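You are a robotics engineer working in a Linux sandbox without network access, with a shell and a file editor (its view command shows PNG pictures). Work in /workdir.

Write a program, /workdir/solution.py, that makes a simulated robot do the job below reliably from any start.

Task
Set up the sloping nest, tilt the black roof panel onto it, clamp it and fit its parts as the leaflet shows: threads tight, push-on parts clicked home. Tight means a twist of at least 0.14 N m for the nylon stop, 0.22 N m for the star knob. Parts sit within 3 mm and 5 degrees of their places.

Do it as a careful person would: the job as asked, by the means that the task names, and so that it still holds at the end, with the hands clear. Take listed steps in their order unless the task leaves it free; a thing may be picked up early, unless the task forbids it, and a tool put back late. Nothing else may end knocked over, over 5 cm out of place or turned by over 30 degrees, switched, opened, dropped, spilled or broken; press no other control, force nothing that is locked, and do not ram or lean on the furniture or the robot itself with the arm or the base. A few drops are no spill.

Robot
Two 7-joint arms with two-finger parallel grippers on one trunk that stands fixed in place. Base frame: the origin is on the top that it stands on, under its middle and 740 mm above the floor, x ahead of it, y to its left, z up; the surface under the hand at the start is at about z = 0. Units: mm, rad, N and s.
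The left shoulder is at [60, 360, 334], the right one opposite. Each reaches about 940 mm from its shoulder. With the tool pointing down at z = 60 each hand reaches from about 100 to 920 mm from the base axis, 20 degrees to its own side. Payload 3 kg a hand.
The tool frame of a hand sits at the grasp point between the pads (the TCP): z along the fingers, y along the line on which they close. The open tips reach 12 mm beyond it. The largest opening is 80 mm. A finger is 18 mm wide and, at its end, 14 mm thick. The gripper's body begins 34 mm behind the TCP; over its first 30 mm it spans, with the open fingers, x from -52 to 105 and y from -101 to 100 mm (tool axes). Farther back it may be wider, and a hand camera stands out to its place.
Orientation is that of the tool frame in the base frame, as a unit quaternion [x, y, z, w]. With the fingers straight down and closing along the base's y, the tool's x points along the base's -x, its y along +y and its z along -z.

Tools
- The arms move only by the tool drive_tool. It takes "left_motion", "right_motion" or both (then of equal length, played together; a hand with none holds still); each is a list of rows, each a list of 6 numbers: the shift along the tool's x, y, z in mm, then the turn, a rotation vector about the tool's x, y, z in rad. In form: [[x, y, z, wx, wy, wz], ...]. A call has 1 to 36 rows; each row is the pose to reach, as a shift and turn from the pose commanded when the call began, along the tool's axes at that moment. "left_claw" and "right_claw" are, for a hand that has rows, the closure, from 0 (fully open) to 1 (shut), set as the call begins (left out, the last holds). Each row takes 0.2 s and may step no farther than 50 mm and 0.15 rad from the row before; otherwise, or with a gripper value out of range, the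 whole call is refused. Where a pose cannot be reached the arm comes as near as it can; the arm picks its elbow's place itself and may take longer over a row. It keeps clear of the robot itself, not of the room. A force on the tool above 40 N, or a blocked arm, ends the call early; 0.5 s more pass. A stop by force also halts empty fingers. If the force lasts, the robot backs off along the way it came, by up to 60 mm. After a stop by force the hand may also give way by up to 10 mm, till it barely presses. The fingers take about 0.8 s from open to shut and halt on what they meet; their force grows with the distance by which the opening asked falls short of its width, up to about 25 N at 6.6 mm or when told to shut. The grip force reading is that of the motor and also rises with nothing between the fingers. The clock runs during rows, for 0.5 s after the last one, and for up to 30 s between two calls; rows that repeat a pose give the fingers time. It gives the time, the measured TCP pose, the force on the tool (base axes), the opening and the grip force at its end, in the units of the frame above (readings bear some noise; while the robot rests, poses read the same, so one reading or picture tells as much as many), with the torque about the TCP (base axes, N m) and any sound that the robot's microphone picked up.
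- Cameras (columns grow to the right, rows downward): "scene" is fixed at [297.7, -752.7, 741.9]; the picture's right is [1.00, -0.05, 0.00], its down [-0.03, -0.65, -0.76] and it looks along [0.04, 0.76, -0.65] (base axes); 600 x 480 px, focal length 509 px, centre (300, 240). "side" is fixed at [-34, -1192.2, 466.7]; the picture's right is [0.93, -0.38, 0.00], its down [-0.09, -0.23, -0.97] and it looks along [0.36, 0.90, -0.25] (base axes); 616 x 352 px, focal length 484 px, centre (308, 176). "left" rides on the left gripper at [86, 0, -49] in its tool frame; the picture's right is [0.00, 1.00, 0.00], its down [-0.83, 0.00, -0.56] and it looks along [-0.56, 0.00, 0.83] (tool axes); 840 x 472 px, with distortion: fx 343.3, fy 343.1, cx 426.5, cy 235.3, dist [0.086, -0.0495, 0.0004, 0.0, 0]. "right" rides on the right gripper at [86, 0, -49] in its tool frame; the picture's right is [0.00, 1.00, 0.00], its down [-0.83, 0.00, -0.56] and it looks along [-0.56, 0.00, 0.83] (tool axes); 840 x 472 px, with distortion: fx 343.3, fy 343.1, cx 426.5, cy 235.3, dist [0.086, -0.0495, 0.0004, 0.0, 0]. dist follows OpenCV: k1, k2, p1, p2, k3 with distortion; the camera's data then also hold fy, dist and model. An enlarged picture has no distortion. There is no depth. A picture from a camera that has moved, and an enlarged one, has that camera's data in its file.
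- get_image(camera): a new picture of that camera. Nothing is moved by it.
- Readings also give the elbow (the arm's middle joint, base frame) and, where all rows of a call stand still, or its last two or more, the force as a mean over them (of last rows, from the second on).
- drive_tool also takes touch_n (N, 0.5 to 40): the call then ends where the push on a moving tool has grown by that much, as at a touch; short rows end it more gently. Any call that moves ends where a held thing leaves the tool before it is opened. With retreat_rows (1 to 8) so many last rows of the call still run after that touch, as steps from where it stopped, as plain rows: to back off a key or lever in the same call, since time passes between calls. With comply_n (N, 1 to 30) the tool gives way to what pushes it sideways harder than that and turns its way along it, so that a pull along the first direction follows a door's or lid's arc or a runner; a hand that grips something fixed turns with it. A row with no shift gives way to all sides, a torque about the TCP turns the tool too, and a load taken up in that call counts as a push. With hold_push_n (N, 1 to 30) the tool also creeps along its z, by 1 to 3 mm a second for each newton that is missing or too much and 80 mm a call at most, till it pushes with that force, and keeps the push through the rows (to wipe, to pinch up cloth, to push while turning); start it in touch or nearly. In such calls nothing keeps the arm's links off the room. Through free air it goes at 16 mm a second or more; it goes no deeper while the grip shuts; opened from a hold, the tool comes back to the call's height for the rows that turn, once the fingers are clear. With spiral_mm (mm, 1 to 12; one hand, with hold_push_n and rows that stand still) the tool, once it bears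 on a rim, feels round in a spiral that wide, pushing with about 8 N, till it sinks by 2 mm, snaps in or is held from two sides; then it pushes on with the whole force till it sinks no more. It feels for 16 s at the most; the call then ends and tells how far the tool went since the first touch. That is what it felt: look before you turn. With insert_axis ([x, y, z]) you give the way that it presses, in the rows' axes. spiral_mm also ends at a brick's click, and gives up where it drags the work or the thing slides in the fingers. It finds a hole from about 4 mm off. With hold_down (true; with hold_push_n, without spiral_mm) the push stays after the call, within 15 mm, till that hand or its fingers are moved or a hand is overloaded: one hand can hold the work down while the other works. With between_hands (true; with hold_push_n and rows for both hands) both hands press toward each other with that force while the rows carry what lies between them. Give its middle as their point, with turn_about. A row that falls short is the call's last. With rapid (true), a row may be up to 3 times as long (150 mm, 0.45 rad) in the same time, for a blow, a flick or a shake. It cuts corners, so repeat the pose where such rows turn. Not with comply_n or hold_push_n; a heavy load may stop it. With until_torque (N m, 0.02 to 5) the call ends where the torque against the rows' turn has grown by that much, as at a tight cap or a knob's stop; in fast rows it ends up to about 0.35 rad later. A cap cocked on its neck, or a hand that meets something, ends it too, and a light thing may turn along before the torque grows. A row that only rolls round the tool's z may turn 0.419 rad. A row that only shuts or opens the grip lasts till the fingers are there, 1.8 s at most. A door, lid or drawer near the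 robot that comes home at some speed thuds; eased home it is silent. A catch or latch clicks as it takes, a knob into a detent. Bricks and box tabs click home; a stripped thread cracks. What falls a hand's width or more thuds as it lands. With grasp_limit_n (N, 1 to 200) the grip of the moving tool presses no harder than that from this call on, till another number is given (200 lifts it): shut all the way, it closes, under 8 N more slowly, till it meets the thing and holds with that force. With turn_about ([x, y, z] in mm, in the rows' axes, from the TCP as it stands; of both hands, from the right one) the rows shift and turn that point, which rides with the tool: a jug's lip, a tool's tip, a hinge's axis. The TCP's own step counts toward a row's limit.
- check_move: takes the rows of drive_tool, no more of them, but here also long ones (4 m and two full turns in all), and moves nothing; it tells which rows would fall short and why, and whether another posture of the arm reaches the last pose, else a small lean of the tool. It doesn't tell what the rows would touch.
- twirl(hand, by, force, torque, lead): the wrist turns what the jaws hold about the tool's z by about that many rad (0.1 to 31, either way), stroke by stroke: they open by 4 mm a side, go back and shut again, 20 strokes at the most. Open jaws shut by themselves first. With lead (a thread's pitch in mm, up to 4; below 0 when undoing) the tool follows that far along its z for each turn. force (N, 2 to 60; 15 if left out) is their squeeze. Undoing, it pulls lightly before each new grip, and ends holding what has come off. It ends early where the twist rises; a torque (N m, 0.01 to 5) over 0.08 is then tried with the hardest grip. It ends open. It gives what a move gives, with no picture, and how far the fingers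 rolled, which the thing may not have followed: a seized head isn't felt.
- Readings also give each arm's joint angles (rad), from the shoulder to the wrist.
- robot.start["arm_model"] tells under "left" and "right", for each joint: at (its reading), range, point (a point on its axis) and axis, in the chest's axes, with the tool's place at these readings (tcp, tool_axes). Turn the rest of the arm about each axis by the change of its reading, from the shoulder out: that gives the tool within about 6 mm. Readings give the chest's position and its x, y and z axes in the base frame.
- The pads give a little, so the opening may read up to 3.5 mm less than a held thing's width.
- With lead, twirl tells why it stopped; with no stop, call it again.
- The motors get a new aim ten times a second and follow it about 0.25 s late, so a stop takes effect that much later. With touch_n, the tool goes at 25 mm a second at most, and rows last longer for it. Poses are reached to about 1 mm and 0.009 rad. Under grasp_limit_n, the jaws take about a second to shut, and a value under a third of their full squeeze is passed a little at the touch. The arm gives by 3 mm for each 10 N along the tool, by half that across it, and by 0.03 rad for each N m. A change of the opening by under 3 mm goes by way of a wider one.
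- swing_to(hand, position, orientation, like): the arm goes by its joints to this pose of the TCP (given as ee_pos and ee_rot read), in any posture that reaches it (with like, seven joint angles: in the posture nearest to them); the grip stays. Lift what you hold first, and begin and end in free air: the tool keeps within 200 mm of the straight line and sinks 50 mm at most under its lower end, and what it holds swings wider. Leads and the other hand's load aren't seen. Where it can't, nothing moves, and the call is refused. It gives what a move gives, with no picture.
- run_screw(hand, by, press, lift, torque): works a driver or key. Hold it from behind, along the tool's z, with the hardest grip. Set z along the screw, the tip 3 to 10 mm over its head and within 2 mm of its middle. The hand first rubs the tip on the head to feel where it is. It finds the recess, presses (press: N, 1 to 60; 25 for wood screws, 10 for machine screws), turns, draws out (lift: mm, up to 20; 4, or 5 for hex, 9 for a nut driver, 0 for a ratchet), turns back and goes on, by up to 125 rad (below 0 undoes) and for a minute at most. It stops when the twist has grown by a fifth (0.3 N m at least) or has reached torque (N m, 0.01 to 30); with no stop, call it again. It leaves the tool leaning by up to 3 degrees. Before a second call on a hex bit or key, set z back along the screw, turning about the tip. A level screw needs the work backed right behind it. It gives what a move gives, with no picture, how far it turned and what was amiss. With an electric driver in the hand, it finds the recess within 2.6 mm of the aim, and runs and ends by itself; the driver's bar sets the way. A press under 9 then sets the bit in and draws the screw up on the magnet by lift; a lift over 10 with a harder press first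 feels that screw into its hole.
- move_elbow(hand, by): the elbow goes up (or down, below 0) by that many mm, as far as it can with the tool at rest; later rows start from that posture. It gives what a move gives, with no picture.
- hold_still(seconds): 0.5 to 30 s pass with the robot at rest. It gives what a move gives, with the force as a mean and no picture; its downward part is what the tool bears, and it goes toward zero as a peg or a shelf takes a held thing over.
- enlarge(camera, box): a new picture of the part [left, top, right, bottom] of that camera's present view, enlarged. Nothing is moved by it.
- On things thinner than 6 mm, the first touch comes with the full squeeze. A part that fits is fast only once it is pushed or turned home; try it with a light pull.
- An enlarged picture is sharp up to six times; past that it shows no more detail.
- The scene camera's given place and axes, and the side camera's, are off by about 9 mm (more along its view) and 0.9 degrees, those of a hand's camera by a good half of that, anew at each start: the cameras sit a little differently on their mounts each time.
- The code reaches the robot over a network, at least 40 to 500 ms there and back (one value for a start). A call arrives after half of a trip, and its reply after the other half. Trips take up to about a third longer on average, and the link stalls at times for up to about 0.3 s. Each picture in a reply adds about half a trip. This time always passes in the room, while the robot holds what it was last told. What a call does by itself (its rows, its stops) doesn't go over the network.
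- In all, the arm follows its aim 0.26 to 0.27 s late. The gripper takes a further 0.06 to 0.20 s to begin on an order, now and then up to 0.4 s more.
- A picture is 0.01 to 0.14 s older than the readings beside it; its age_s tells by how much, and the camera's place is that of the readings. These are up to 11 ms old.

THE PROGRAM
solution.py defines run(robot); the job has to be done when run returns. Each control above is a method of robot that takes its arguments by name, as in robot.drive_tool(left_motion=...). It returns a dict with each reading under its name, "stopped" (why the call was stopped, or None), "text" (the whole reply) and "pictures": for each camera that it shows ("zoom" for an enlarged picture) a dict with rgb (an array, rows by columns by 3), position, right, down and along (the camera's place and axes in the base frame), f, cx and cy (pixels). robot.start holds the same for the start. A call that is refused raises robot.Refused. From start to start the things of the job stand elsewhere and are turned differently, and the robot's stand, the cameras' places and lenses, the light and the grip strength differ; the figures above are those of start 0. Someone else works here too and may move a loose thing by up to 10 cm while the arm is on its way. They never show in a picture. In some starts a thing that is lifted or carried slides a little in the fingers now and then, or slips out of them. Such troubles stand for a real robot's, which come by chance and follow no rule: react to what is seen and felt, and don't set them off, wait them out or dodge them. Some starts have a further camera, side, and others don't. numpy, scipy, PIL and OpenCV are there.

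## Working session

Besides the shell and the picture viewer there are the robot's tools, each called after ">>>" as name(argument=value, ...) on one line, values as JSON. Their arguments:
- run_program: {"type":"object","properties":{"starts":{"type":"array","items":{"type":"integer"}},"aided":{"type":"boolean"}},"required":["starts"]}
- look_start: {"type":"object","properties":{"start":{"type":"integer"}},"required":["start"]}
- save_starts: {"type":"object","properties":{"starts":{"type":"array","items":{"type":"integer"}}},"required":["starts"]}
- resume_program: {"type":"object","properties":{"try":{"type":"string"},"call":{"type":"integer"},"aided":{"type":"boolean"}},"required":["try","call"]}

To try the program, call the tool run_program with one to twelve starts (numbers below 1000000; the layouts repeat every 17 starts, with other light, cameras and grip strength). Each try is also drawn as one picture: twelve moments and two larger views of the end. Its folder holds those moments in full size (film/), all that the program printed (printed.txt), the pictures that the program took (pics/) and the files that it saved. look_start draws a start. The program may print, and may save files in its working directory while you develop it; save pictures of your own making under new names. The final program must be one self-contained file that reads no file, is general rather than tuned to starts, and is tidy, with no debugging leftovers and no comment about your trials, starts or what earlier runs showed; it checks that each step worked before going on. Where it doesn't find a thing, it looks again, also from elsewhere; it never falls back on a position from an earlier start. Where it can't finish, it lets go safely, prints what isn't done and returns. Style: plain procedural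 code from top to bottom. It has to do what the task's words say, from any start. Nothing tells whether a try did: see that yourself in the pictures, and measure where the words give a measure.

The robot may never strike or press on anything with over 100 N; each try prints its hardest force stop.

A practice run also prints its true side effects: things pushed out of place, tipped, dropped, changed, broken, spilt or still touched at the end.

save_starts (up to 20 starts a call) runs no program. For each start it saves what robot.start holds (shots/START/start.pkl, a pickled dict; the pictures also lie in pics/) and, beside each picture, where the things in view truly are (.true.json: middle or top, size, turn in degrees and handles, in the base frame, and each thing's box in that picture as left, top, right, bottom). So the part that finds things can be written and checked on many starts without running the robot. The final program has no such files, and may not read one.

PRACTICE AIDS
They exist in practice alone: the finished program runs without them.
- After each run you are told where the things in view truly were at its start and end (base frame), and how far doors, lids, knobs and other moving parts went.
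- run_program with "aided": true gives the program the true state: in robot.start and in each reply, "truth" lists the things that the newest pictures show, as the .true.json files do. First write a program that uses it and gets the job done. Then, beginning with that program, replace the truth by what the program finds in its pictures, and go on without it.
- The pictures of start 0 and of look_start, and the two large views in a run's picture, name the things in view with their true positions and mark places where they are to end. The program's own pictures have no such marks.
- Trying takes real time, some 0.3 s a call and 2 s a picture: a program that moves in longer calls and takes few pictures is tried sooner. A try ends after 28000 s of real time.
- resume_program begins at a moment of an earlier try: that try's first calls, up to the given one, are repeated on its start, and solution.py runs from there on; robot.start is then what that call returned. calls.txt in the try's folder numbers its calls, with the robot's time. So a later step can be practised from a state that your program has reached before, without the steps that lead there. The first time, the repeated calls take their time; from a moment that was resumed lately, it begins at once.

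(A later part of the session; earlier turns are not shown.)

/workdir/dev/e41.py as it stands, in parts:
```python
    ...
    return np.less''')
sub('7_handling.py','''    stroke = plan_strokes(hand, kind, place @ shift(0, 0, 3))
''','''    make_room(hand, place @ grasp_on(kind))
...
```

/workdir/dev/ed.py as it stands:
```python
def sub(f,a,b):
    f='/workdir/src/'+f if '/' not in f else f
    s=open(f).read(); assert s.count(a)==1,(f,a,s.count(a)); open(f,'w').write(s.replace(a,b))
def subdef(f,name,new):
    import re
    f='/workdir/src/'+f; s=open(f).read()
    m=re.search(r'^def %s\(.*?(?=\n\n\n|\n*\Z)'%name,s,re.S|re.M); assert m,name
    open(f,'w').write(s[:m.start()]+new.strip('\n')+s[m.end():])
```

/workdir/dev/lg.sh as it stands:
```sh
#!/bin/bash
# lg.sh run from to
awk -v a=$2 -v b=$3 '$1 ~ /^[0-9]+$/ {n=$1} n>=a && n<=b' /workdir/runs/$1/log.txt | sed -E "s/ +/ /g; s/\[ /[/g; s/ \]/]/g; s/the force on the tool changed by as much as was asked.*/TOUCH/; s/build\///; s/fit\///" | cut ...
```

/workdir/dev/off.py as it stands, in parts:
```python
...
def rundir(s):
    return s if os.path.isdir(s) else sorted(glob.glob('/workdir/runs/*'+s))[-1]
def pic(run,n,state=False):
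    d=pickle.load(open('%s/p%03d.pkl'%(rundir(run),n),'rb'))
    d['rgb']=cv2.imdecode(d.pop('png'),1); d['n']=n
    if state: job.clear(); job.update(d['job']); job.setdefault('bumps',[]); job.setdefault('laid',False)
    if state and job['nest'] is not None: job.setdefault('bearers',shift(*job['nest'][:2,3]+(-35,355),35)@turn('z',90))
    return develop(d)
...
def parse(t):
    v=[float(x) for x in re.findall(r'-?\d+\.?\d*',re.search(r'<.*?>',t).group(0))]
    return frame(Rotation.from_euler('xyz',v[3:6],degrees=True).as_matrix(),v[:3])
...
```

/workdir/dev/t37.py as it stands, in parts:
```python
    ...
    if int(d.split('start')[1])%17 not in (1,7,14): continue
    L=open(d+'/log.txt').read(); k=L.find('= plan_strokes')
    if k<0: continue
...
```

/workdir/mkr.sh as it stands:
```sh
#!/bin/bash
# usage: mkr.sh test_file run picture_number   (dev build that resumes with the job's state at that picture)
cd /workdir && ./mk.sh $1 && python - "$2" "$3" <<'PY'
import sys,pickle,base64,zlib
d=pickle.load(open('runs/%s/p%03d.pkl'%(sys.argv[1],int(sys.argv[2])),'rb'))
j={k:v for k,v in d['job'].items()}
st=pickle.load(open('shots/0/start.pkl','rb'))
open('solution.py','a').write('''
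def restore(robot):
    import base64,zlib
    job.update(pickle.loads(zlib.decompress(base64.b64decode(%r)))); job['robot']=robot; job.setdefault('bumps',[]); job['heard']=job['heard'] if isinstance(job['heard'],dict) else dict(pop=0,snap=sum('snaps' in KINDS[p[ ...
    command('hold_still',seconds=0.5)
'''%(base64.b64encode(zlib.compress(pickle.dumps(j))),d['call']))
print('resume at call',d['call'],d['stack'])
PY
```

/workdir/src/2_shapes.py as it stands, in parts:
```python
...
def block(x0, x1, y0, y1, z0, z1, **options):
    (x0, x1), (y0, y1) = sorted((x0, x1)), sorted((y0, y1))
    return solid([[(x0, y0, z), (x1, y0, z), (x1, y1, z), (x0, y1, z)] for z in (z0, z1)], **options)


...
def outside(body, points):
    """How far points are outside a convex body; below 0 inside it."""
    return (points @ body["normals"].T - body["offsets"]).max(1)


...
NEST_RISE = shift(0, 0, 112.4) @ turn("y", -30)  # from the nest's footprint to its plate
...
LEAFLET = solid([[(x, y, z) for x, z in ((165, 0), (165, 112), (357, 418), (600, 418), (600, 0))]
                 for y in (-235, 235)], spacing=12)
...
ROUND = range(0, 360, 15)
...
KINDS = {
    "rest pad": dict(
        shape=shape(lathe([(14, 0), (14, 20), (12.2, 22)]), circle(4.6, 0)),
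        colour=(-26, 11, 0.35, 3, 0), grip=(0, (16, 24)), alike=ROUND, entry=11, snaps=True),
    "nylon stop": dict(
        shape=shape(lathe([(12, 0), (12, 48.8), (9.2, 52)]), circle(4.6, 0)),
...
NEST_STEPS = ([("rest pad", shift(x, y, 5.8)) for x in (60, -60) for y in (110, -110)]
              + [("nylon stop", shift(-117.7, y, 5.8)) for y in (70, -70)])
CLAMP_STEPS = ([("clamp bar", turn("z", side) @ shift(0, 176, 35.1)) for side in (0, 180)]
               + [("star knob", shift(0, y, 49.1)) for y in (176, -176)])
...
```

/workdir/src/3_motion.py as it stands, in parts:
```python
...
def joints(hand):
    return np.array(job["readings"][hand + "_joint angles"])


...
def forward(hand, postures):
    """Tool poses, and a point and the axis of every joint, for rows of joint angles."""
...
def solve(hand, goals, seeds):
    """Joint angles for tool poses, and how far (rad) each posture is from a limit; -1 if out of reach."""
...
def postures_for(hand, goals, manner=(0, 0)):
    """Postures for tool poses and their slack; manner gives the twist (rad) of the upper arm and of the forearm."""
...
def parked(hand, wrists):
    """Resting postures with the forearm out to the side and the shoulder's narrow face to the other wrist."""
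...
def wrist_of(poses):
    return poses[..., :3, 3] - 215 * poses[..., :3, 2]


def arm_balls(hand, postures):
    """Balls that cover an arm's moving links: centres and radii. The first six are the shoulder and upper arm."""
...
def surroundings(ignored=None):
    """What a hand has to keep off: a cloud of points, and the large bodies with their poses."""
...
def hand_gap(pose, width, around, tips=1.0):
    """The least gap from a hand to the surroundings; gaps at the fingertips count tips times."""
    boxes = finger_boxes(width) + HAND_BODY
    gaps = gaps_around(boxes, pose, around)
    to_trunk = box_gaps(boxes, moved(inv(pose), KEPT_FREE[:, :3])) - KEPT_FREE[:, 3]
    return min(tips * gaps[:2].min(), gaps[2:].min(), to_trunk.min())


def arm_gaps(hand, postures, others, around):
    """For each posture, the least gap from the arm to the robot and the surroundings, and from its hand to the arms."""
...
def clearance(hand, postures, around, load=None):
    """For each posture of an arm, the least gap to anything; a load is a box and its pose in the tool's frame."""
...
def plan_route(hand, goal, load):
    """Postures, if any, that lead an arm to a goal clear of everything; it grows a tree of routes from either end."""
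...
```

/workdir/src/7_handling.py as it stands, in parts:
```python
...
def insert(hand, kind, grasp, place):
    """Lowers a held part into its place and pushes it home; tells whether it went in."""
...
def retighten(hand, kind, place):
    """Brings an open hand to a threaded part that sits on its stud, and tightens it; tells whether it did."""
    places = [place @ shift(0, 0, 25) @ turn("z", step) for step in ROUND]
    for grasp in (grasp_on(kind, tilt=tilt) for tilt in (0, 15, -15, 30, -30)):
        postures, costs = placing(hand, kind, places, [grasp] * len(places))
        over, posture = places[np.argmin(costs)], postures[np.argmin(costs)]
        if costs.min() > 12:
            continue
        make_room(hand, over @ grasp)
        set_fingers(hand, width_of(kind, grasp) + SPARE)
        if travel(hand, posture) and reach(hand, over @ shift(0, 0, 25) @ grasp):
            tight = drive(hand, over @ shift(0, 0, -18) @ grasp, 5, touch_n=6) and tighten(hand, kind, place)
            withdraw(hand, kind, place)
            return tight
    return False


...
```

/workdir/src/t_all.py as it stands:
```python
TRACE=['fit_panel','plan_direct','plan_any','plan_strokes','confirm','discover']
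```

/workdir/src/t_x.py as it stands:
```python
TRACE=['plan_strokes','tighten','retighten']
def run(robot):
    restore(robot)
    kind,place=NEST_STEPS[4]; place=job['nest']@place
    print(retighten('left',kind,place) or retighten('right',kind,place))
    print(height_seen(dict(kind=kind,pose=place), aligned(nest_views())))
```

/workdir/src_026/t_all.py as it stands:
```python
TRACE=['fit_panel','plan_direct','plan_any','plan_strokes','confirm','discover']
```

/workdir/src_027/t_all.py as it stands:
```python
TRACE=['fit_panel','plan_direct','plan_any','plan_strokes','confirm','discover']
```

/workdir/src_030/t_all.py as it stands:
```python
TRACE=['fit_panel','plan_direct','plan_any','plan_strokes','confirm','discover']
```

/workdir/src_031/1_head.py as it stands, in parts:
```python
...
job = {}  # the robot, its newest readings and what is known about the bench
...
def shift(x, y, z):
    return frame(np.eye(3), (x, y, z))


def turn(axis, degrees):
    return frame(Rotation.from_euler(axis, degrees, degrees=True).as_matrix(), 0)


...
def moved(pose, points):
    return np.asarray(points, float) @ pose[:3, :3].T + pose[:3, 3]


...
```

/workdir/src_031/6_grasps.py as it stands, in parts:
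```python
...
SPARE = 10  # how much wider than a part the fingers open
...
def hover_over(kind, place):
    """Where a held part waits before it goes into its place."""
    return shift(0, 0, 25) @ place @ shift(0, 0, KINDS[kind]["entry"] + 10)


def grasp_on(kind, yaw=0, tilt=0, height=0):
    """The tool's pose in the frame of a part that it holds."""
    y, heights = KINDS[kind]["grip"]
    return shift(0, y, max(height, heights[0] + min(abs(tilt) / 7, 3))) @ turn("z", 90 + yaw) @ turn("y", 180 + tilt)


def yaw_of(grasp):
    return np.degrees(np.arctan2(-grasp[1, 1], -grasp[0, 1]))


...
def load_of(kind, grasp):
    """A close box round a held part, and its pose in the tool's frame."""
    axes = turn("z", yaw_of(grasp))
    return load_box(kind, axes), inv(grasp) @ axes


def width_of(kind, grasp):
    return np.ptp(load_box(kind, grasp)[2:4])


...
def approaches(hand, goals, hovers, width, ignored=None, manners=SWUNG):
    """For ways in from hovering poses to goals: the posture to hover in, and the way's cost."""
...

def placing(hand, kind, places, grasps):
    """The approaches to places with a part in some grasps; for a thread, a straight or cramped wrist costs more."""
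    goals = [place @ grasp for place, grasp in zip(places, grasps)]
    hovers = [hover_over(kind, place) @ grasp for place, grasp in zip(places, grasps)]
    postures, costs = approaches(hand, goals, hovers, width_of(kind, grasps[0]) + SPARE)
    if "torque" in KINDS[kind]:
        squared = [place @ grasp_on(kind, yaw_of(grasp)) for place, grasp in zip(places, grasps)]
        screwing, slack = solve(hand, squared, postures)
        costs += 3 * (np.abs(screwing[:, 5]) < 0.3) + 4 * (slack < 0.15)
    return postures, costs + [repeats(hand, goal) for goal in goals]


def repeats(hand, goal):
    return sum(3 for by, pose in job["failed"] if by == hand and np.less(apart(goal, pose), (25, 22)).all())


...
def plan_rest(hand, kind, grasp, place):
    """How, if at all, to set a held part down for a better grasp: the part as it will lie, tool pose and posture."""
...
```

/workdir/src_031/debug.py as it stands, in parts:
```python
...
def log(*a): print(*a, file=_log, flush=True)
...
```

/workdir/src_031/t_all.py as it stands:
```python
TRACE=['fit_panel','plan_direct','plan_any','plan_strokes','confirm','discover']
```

```bash
cd /workdir && cat > dev/t42.py <<'E'
exec(open('/workdir/dev/off.py').read().split("if __name")[0])
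p=pic('031_start354',41,True); hand='right'
job['readings']['left_joint angles']=parked('left',(145,270,311))[0]
around=surroundings()
print('yaw ',np.array(ROUND))
for kind,pl in (NEST_STEPS[4],CLAMP_STEPS[2]):
  place=job['nest']@pl
  for h in (3,10,33):
    goals=[place@shift(0,0,h)@turn('z',a)@grasp_on(kind) for a in ROUND]
    print(kind,h,'hand',np.array([hand_gap(g,34,around,2.5) for g in goals]).round().astype(int))
    q,sl=postures_for(hand,goals)
    print(kind,h,'arm ',arm_gaps(hand,q,joints('left'),around).round().astype(int))
  print('slack',sl.round(1)); print('q7',q[:,6].round(1))
  for t in (0,15,-15,30,-30):
    print(t,np.minimum(placing(hand,kind,[place@turn('z',a) for a in ROUND],[grasp_on(kind,0,t)]*24)[1],99).round(1))
E
python dev/t42.py
```

```text
yaw  [  0  15  30  45  60  75  90 105 120 135 150 165 180 195 210 225 240 255 270 285 300 315 330 345]
nylon stop 3 hand [-12   4  21  24  24  24  21   1 -14 -21 -19 -20 -12   4  -4 -15 -15 -14  -1   1 -14 -21 -19 -20]
nylon stop 3 arm  [17 17 17 17 17 17 17 17 17 17 17 17 17 17 17 17 17 17 17 17 17 17 17 17]
nylon stop 10 hand [-12   4  21  25  28  24  21   1 -14 -24 -22 -23 -12   4  -7 -19 -19 -18  -4   1 -14 -24 -22 -23]
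nylon stop 10 arm  [17 17 17 17 17 17 17 17 17 17 17 17 17 17 17 17 17 17 17 17 17 17 17 17]
nylon stop 33 hand [-15   4  18  19  21  16  11  -7 -18 -29 -28 -29 -15   4 -16 -29 -28 -28 -12  -7 -18 -29 -28 -29]
nylon stop 33 arm  [7 7 7 7 7 7 7 7 7 7 7 7 7 7 7 7 7 7 7 7 7 7 7 7]
slack [ 1.1  1.1  1.1  1.1  1.1  1.1  1.1  1.1  1.1  1.1  1.1  1.1  0.9  0.6  0.4  0.1 -0.2 -0.1  0.1  0.4  0.6  0.9  1.1  1.1]
q7 [ 0.4  0.1 -0.1 -0.4 -0.6 -0.9 -1.2 -1.4 -1.7 -1.9 -2.2 -2.5 -2.8 -3.  -3.3 -3.5 -3.8  2.2  2.   1.7  1.4  1.2  0.9  0.7]
0 [99.   4.7  2.6  2.6  2.6  2.6  2.7 99.  99.  99.  99.  99.  99.   4.7 99.  99.  99.  99.  99.  99.  99.  99.  99.  99. ]
15 [99.  99.  99.  99.  99.  99.  99.  99.  99.  99.  99.  99.   1.6  1.3  3.5 99.  99.  99.   6.5  1.3  2.3 99.  99.  99. ]
-15 [ 1.6  1.2  1.2  1.2  1.2  1.2  1.2  1.3  2.1 99.  99.  99.  99.  99.  99.  99.  99.  99.  99.  99.  99.  99.  99.  99. ]
30 [99.  99.  99.  99.  99.  99.  99.  99.  99.  99.  99.  99.  99.   1.7  6.1  5.8  5.3  5.3  5.3  1.8  2.1  4.7 99.  99. ]
-30 [ 1.2  1.2  1.2  1.2  1.2  1.2  1.2  1.7  2.1  4.5 99.  99.  99.  99.  99.  99.  99.  99.  99.  99.  99.  99.  99.   3.1]
star knob 3 hand [32 32 32 32 32 32 32 32 32 32 32 32 32 32 32 32 32 32 32 32 32 32 32 32]
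star knob 3 arm  [1 1 1 1 1 1 1 1 1 1 1 1 1 1 1 1 1 1 1 1 1 1 1 1]
star knob 10 hand [38 38 38 38 38 38 38 38 38 38 38 38 38 38 38 38 38 38 38 38 38 38 38 38]
star knob 10 arm  [0 0 0 0 0 0 0 0 0 0 0 0 0 0 0 0 0 0 0 0 0 0 0 0]
star knob 33 hand [53 52 56 58 58 58 58 58 58 58 58 53 53 52 56 58 58 58 56 55 58 58 58 53]
star knob 33 arm  [-11  -8  -2  -2  -2  -2  -2  -2  -2  -6 -12 -10 -11  -8  -2  -2  -2  -2  -2  -2  -2  -6 -12 -10]
slack [ 0.7  0.7  0.7  0.7  0.7  0.7  0.7  0.7  0.7  0.7  0.7  0.7  0.5  0.3  0.  -0.3 -0.   0.2  0.5  0.7  0.7  0.7  0.7  0.7]
q7 [ 0.  -0.2 -0.5 -0.7 -1.  -1.3 -1.5 -1.8 -2.  -2.3 -2.6 -2.9 -3.1 -3.4 -3.6 -3.9  2.1  1.9  1.6  1.3  1.1  0.8  0.6  0.3]
0 [ 4.3  4.3  4.3  4.3  4.3  4.3  4.3  4.3  4.3  4.3  4.3  4.5  4.5  4.5  4.9 99.  99.  99.   4.6  4.3  4.3  4.3  4.3  4.3]
15 [99.  99.  99.  99.  99.  99.  99.  99.   2.4  1.4  1.4  1.4  1.3  1.8  2.7 99.   6.   1.4  1.4  2.   2.7 99.  99.  99. ]
-15 [ 1.2  1.2  1.3  1.3  1.3  1.3  1.4  1.9  2.7 99.  99.  99.  99.  99.  99.  99.  99.  99.  99.  99.   2.4  1.5  1.4  1.3]
30 [99.  99.  99.  99.  99.  99.  99.  99.  99.   5.3  2.   1.7  1.9  1.9  6.3  5.7  5.3  1.2  1.3 99.  99.  99.  99.  99. ]
-30 [ 1.2  1.2  1.2  1.2  1.2  1.2  1.3 99.  99.  99.  99.  99.  99.  99.  99.  99.  99.  99.  99.  99.  99.   5.3  2.   1.3]
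```

```bash
cd /workdir && python - <<'E'
import sys; sys.path.insert(0,'/workdir/dev')
from ed import *
subdef('6_grasps.py','placing','''
def placing(hand, kind, places, grasps):
    """The approaches to places with a part in some grasps; for a thread, a cramped hand or wrist costs more."""
    goals = [place @ grasp for place, grasp in zip(places, grasps)]
    hovers = [hover_over(kind, place) @ grasp for place, grasp in zip(places, grasps)]
    width = width_of(kind, grasps[0]) + SPARE
    postures, costs = approaches(hand, goals, hovers, width)
    if "torque" in KINDS[kind]:
        squared = [place @ shift(0, 0, 3) @ grasp_on(kind, yaw_of(grasp)) for place, grasp in zip(places, grasps)]
        (screwing, slack), around = solve(hand, squared, postures), surroundings()
        costs += 3 * (np.abs(screwing[:, 5]) < 0.3) + 4 * (slack < 0.15)
        costs += [8 * (hand_gap(pose, width, around, tips=2.5) < 6) for pose in squared]
    return postures, costs + [repeats(hand, goal) for goal in goals]
''')
sub('7_handling.py','for tilt in (0, 15, -15, 30, -30)):','for tilt in (0, -15, 15, -30, 30)):')
sub('7_handling.py','if costs.min() > 12:','if costs.min() > 9:')
E
./mk.sh final; for s in 1 7 14 4 9 10 3 0; do python dev/t6.py $s & done; wait; ./mkr.sh t_x.py 031_start354 41
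```

```text
0 [430.  50.] sto:Rq0.56 sto:Lq0.47 bar:R15f bar:L1>[181  40]R kno:R30q1.29 kno:L15q1.00 buf:R15~3/4s 230s
4 [380. 100.] sto:Rq0.65 sto:Lq0.48 bar:~3/4sL3>[160  21]R kno:R30q1.37 kno:Lq0.62 spo:R~4/2s 260s
3 [430. 150.] sto:Rq0.64 sto:Rq0.53 bar:R41>[179 -40]L kno:Rq0.94 kno:Lq0.52 buf:R30f mot:~4/3sR 269s
10 [380. 100.] sto:Rq0.65 sto:L30q1.00 bar:R30~3/5s bar:~3/4s~2/3sL24~2/7s>[160   1]L kno:R15q1.08 kno:Lq0.62 buf:R15~3/5s buf:~2/3sR30~4/4s spo:R~4/2s 292s
9 [380. 100.] pad:R19>[ 480 -220]R~4/2s sto:Rq0.66 sto:R30q1.14 bar:R15f kno:~2/7sR15f~2/4sq0.46 kno:Lq0.62 spo:R35>[ 400 -260]R 319s
14 [380. 200.] pad:~3/4sLf~4/9s>[440 -80]R sto:R15[0,60]q0.72 sto:Rq0.61 bar:R~4/4s bar:~2/4sL30 kno:R15q0.61 kno:~2/4sLq0.53 buf:R30~4/4s spo:R15~3/4s mot:~4/0sR15 324s
1 [380. 200.] pad:~3/10sL14f~5/28s>[ 620 -140]~4/3sR~4/4s pad:R4~3/7s>[ 620 -140]R sto:R15[0,60]q0.72 sto:Rq0.61 bar:~2/3sL30 kno:R15~2/3sq0.65 kno:Lq0.53 spo:R35>[ 320 -140]R15 356s
7 [380. 200.] pad:R8~4/2s>[ 500 -220]~3/3sL pad:R32>[ 500 -220]R pad:L15f~4/1s>[ 500 -220]R sto:R15[0,60]q0.72 sto:Rq0.61 kno:R30q0.80 kno:L15q0.88 spo:~4/1sR30f~5/1s 372s
resume at call 254 fit/nest_views/look_down/look
```

>>> resume_program(try="031_start354", call=254)

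```text
start 354: the program ran to its end; ended at 786 s after 62 calls; force stops 0; side effects: none; picture: runs/034_start354/film.png
truly, at the start (base frame, mm): black roof panel middle [345.0, 555.0, 46.0], turned 0.0 degrees; clamp bar middle [193.0, -63.0, 7.0], turned -71.0 degrees; rail slider middle [295.0, -167.0, 18.0], turned -63.0 degrees; clamp bar middle [76.0, -54.0, 7.0], turned -83.0 degrees; rail slider middle [348.0, -274.0, 18.0], turned -108.0 degrees; rest pad middle [140.0, 253.0, 11.0], turned -107.0 degrees; rest pad middle [220.0, 411.0, 11.0], turned -113.0 degrees; rest pad middle [211.0, 306.0, 11.0], turned -121.0 degrees; rest pad middle [222.0, 237.0, 11.0], turned -82.0 degrees; nylon stop middle [144.0, 179.0, 26.0], turned -80.0 degrees; nylon stop middle [189.0, 121.0, 26.0], turned -92.0 degrees; star knob middle [177.0, 29.0, 15.0], turned -88.0 degrees; rail buffer middle [318.0, -22.0, 17.0], turned -122.0 degrees; drain spout middle [263.0, -32.0, 17.0], turned -116.0 degrees; star knob middle [251.0, -91.0, 15.0], turned -124.0 degrees; rail buffer middle [343.0, -87.0, 17.0], turned -108.0 degrees
truly, at the end (base frame, mm): black roof panel middle [345.0, 555.0, 46.0], turned 0.0 degrees; clamp bar middle [193.0, -63.0, 7.0], turned -71.0 degrees; rail slider middle [295.0, -167.0, 18.0], turned -63.0 degrees; clamp bar middle [76.0, -54.0, 7.0], turned -83.0 degrees; rail slider middle [348.0, -274.0, 18.0], turned -108.0 degrees; rest pad middle [423.0, 90.0, 157.0], turned -76.0 degrees; rest pad middle [319.0, 90.0, 97.0], turned 81.0 degrees; rest pad middle [319.0, 310.0, 97.0], turned -92.0 degrees; rest pad middle [423.0, 310.0, 157.0], turned -79.0 degrees; nylon stop middle [208.0, 294.0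, 12.0], turned 39.0 degrees; nylon stop middle [262.0, 270.0, 81.0], turned -33.0 degrees; star knob middle [177.0, 29.0, 15.0], turned -88.0 degrees; rail buffer middle [318.0, -22.0, 17.0], turned -122.0 degrees; drain spout middle [263.0, -32.0, 17.0], turned -116.0 degrees; star knob middle [251.0, -91.0, 15.0], turned -124.0 degrees; rail buffer middle [343.0, -87.0, 17.0], turned -108.0 degrees
True
0
```

```bash
cd /workdir && bash dev/lg.sh 031_start364 108 116 170; bash dev/lg.sh 031_start371 156 163 170; grep -n "^ *11[2-4]\b" runs/031_start364/calls.txt | cut -c1-400;  grep -n "^ *16[0-2]\b" runs/031_start371/calls.txt | cut -c1-400
```

```text
108 211.7 pick/reach/drive r {'touch_n': 6} [172.5 300.2 25.8] F [0.6 0.2 0.] M [-0. 0. 0.03] w 33.9 0.0 
109 212.8 pick/set_fingers/stay r {'right_claw': 1.0} [172.6 300.2 26.] F [0.9 0.7 -0.6] M [-0.01 0.02 0.03] w 27.4 26.3 
110 214.9 pick/drive r [185.7 280.4 82.7] F [-1.3 0.7 0.1] M [0.01 0.01 -0.02] w 27.3 25.8 
111 PIC 24 set_down/in_hand/in_hand
 in hand <[0.7 0. -0.1] [-0. 0. -0.]>
 = plan_direct {{rest pad <[500. -220. 0.1] [0. 0. 60.]>} right cost 0.0 grasp <[0. 0. 16.] [180. 0. 105.]> q[0.31 0.25 -0. 2.52 0. 0.37 0.57]} 1.1s
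112 220.1 set_down/travel/swing/swing_once r [446.3 153. 352.8] F [0.9 -1.1 0.1] M [-0.02 0.02 0.02] w 27.0 26.1 
113 222.3 set_down/travel/swing/swing_once r [506.1 -252.6 527.7] F [-0.3 -0.6 0.5] M [-0.03 0.02 -0.01] w 27.0 26.1 
114 224.0 set_down/travel/swing/swing_once r [552.3 -236.1 391.3] F [0.2 -0.2 0.5] M [-0.02 -0.01 0.02] w 27.0 25.8 ['the right wrist leant on something, up to 65 N', 'ha
115 226.6 set_down/travel/drive r {'touch_n': 10} [565.7 -240.6 435.5] F [-0.8 0.3 -0.2] M [-0.02 0.02 -0.03] w 27.0 25.8 ['the right wrist leant on something, up to 18 N
116 227.8 set_down/travel/swing/swing_once r [565.2 -234.7 413.2] F [0.2 -0.2 0.1] M [0.03 0.01 -0.02] w 27.0 26.0 ['the right wrist leant on something, up to 16 N', 'har
156 354.4 pick/drive l {'touch_n': 6} [221.8 410.1 28.1] F [0.3 -0.7 0.1] M [-0.02 -0.05 -0.04] w 34.0 0.1 
157 355.8 pick/set_fingers/stay l {'left_claw': 1.0} [221.9 410.1 28.3] F [-0.8 -0.6 -0.3] M [0.01 -0.01 -0.02] w 26.8 33.4 
158 358.2 pick/drive l [226.5 404.2 96.] F [-0.2 0.2 -0.1] M [0.01 -0.01 0.03] w 26.8 33.3 
159 PIC 30 set_down/in_hand/in_hand
 in hand <[-0.1 -0.6 -0.4] [-0. 0. 0.]>
 = plan_direct {{rest pad <[440. -80. 0.1] [0. 0. 0.]>} right cost 0.0 grasp <[0. 0. 16.] [180. 0. -75.]> q[0.63 0.27 0.01 2.49 -0.01 0.39 -1.19]} 1.2s
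160 366.2 set_down/travel/swing/swing_once l [453.8 760.6 250.3] F [-0.6 -1. -0.3] M [-0.02 -0.04 0.01] w 26.8 33.4 
161 368.2 set_down/travel/swing/swing_once l [591.8 743.7 402.3] F [0.6 0.6 -0.8] M [0.01 -0.01 0.] w 26.8 32.3 
162 370.2 set_down/travel/swing/swing_once l [734.5 372. 513.7] F [2.4 -1.2 -4.] M [0.05 0.12 -0.06] w 26.7 33.3 ['stopped (left hand): the force on the tool passed its l
163 372.8 set_down/travel/drive l {'touch_n': 10} [717. 369.9 549.7] F [-1.2 -0.5 -0.3] M [-0.01 -0.02 -0.] w 26.7 33.1 
112:112 220.1 s swing_to
113:113 222.3 s swing_to
114:114 224.0 s swing_to
160:160 366.2 s swing_to
161:161 368.2 s swing_to
162:162 370.2 s swing_to
```

```bash
cd /workdir && cat > dev/t43.py <<'E'
exec(open('/workdir/dev/off.py').read().split("if __name")[0])
import time
REAL=SIGN
def prof(hand,route,load):
    global SIGN
    s,SIGN=SIGN,REAL; qs=[joints(hand)]+route; out=[]; worst=(99,None)
    for a,b in zip(qs,qs[1:]):
        P=np.linspace(a,b,40); c=clearance(hand,P,surroundings(),load); out.append(c.min().round())
        if c.min()<worst[0]: worst=(c.min(),P[np.argmax(c<max(c.min()+1,-15))])
    SIGN=s; return np.array(out),worst[1]
for run,n in (('031_start364',24),('031_start371',30)):
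    for mode in ('nosign','sign'):
        p=pic(run,n,True); hand=p['hand']; kind='rest pad'
        SIGN=REAL if mode=='sign' else block(900,910,0,10,0,10)
        L=open(rundir(run)+'/log.txt').read(); L=L[:L.index('PIC %d '%n)]
        grasp=parse(re.findall(r'= plan_any .* grasp (<.*?>)',L)[-1])
        plan=plan_rest(hand,kind,grasp,job['nest']@NEST_STEPS[len(job['fitted'])][1]); load=load_of(kind,grasp)
        t=time.time(); r=plan_route(hand,plan[2],load); c,w=prof(hand,r,load); print(run,mode,len(r),c,round(time.time()-t,1),wrist_of(forward(hand,w)[0][0]).round())
        if mode=='nosign' and c.min()<0:
            job['bumps'].append(wrist_of(forward(hand,w)[0][0]))
            t=time.time(); r=plan_route(hand,plan[2],load); print('   with bump',len(r),prof(hand,r,load)[0],round(time.time()-t,1))
E
python dev/t43.py
```

```text
031_start364 nosign 3 [22. 30. 34.] 0.4 [488.  53. 304.]
031_start364 sign 3 [22. 30. 34.] 0.4 [488.  53. 304.]
031_start371 nosign 4 [ 10.  39. -33.  11.] 3.4 [546. 419. 553.]
   with bump 4 [10. 32. 38. 13.] 3.2
031_start371 sign 4 [10. 39. 31. 13.] 3.8 [266. 366. 304.]
```

```bash
cd /workdir && cat > dev/t44.py <<'E'
exec(open('/workdir/dev/off.py').read().split("if __name")[0])
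for n in (25,26):
    p=pic('031_start364',n,True); hand=p['hand']; q=joints(hand)
    c,r=arm_balls(hand,q); fp=inv(job['nest']@inv(NEST_RISE))
    print(n,p['call'],q,clearance(hand,[q],surroundings()), (outside(SIGN,moved(fp,c[0]))-r).round(), (outside(LEAFLET,moved(fp,c[0]))-r).round())
E
python dev/t44.py; ./mk.sh t_all.py; rm -rf src_035; cp -r src src_035
```

```text
25 123 [0.05 0.48 0.18 1.19 0.17 2.26 0.17] [-43.05] [605. 609. 612. 563. 526. 489. 379. 400. 297. 229. 161. 108.  32.  25.  17. -43. -18.   8.] [469. 472. 475. 477. 484. 490. 404. 426. 342. 289. 236. 208. 176. 166. 171. 147. 146. 145.]
26 133 [0.1  0.36 0.08 1.49 0.45 1.76 0.4 ] [-32.12] [601. 609. 616. 574. 546. 519. 412. 429. 327. 258. 190. 125.  47.  46.  44. -32. -15.   2.] [466. 472. 478. 489. 505. 521. 447. 462. 372. 311. 251. 212. 145. 146. 182. 168. 154. 141.]
```

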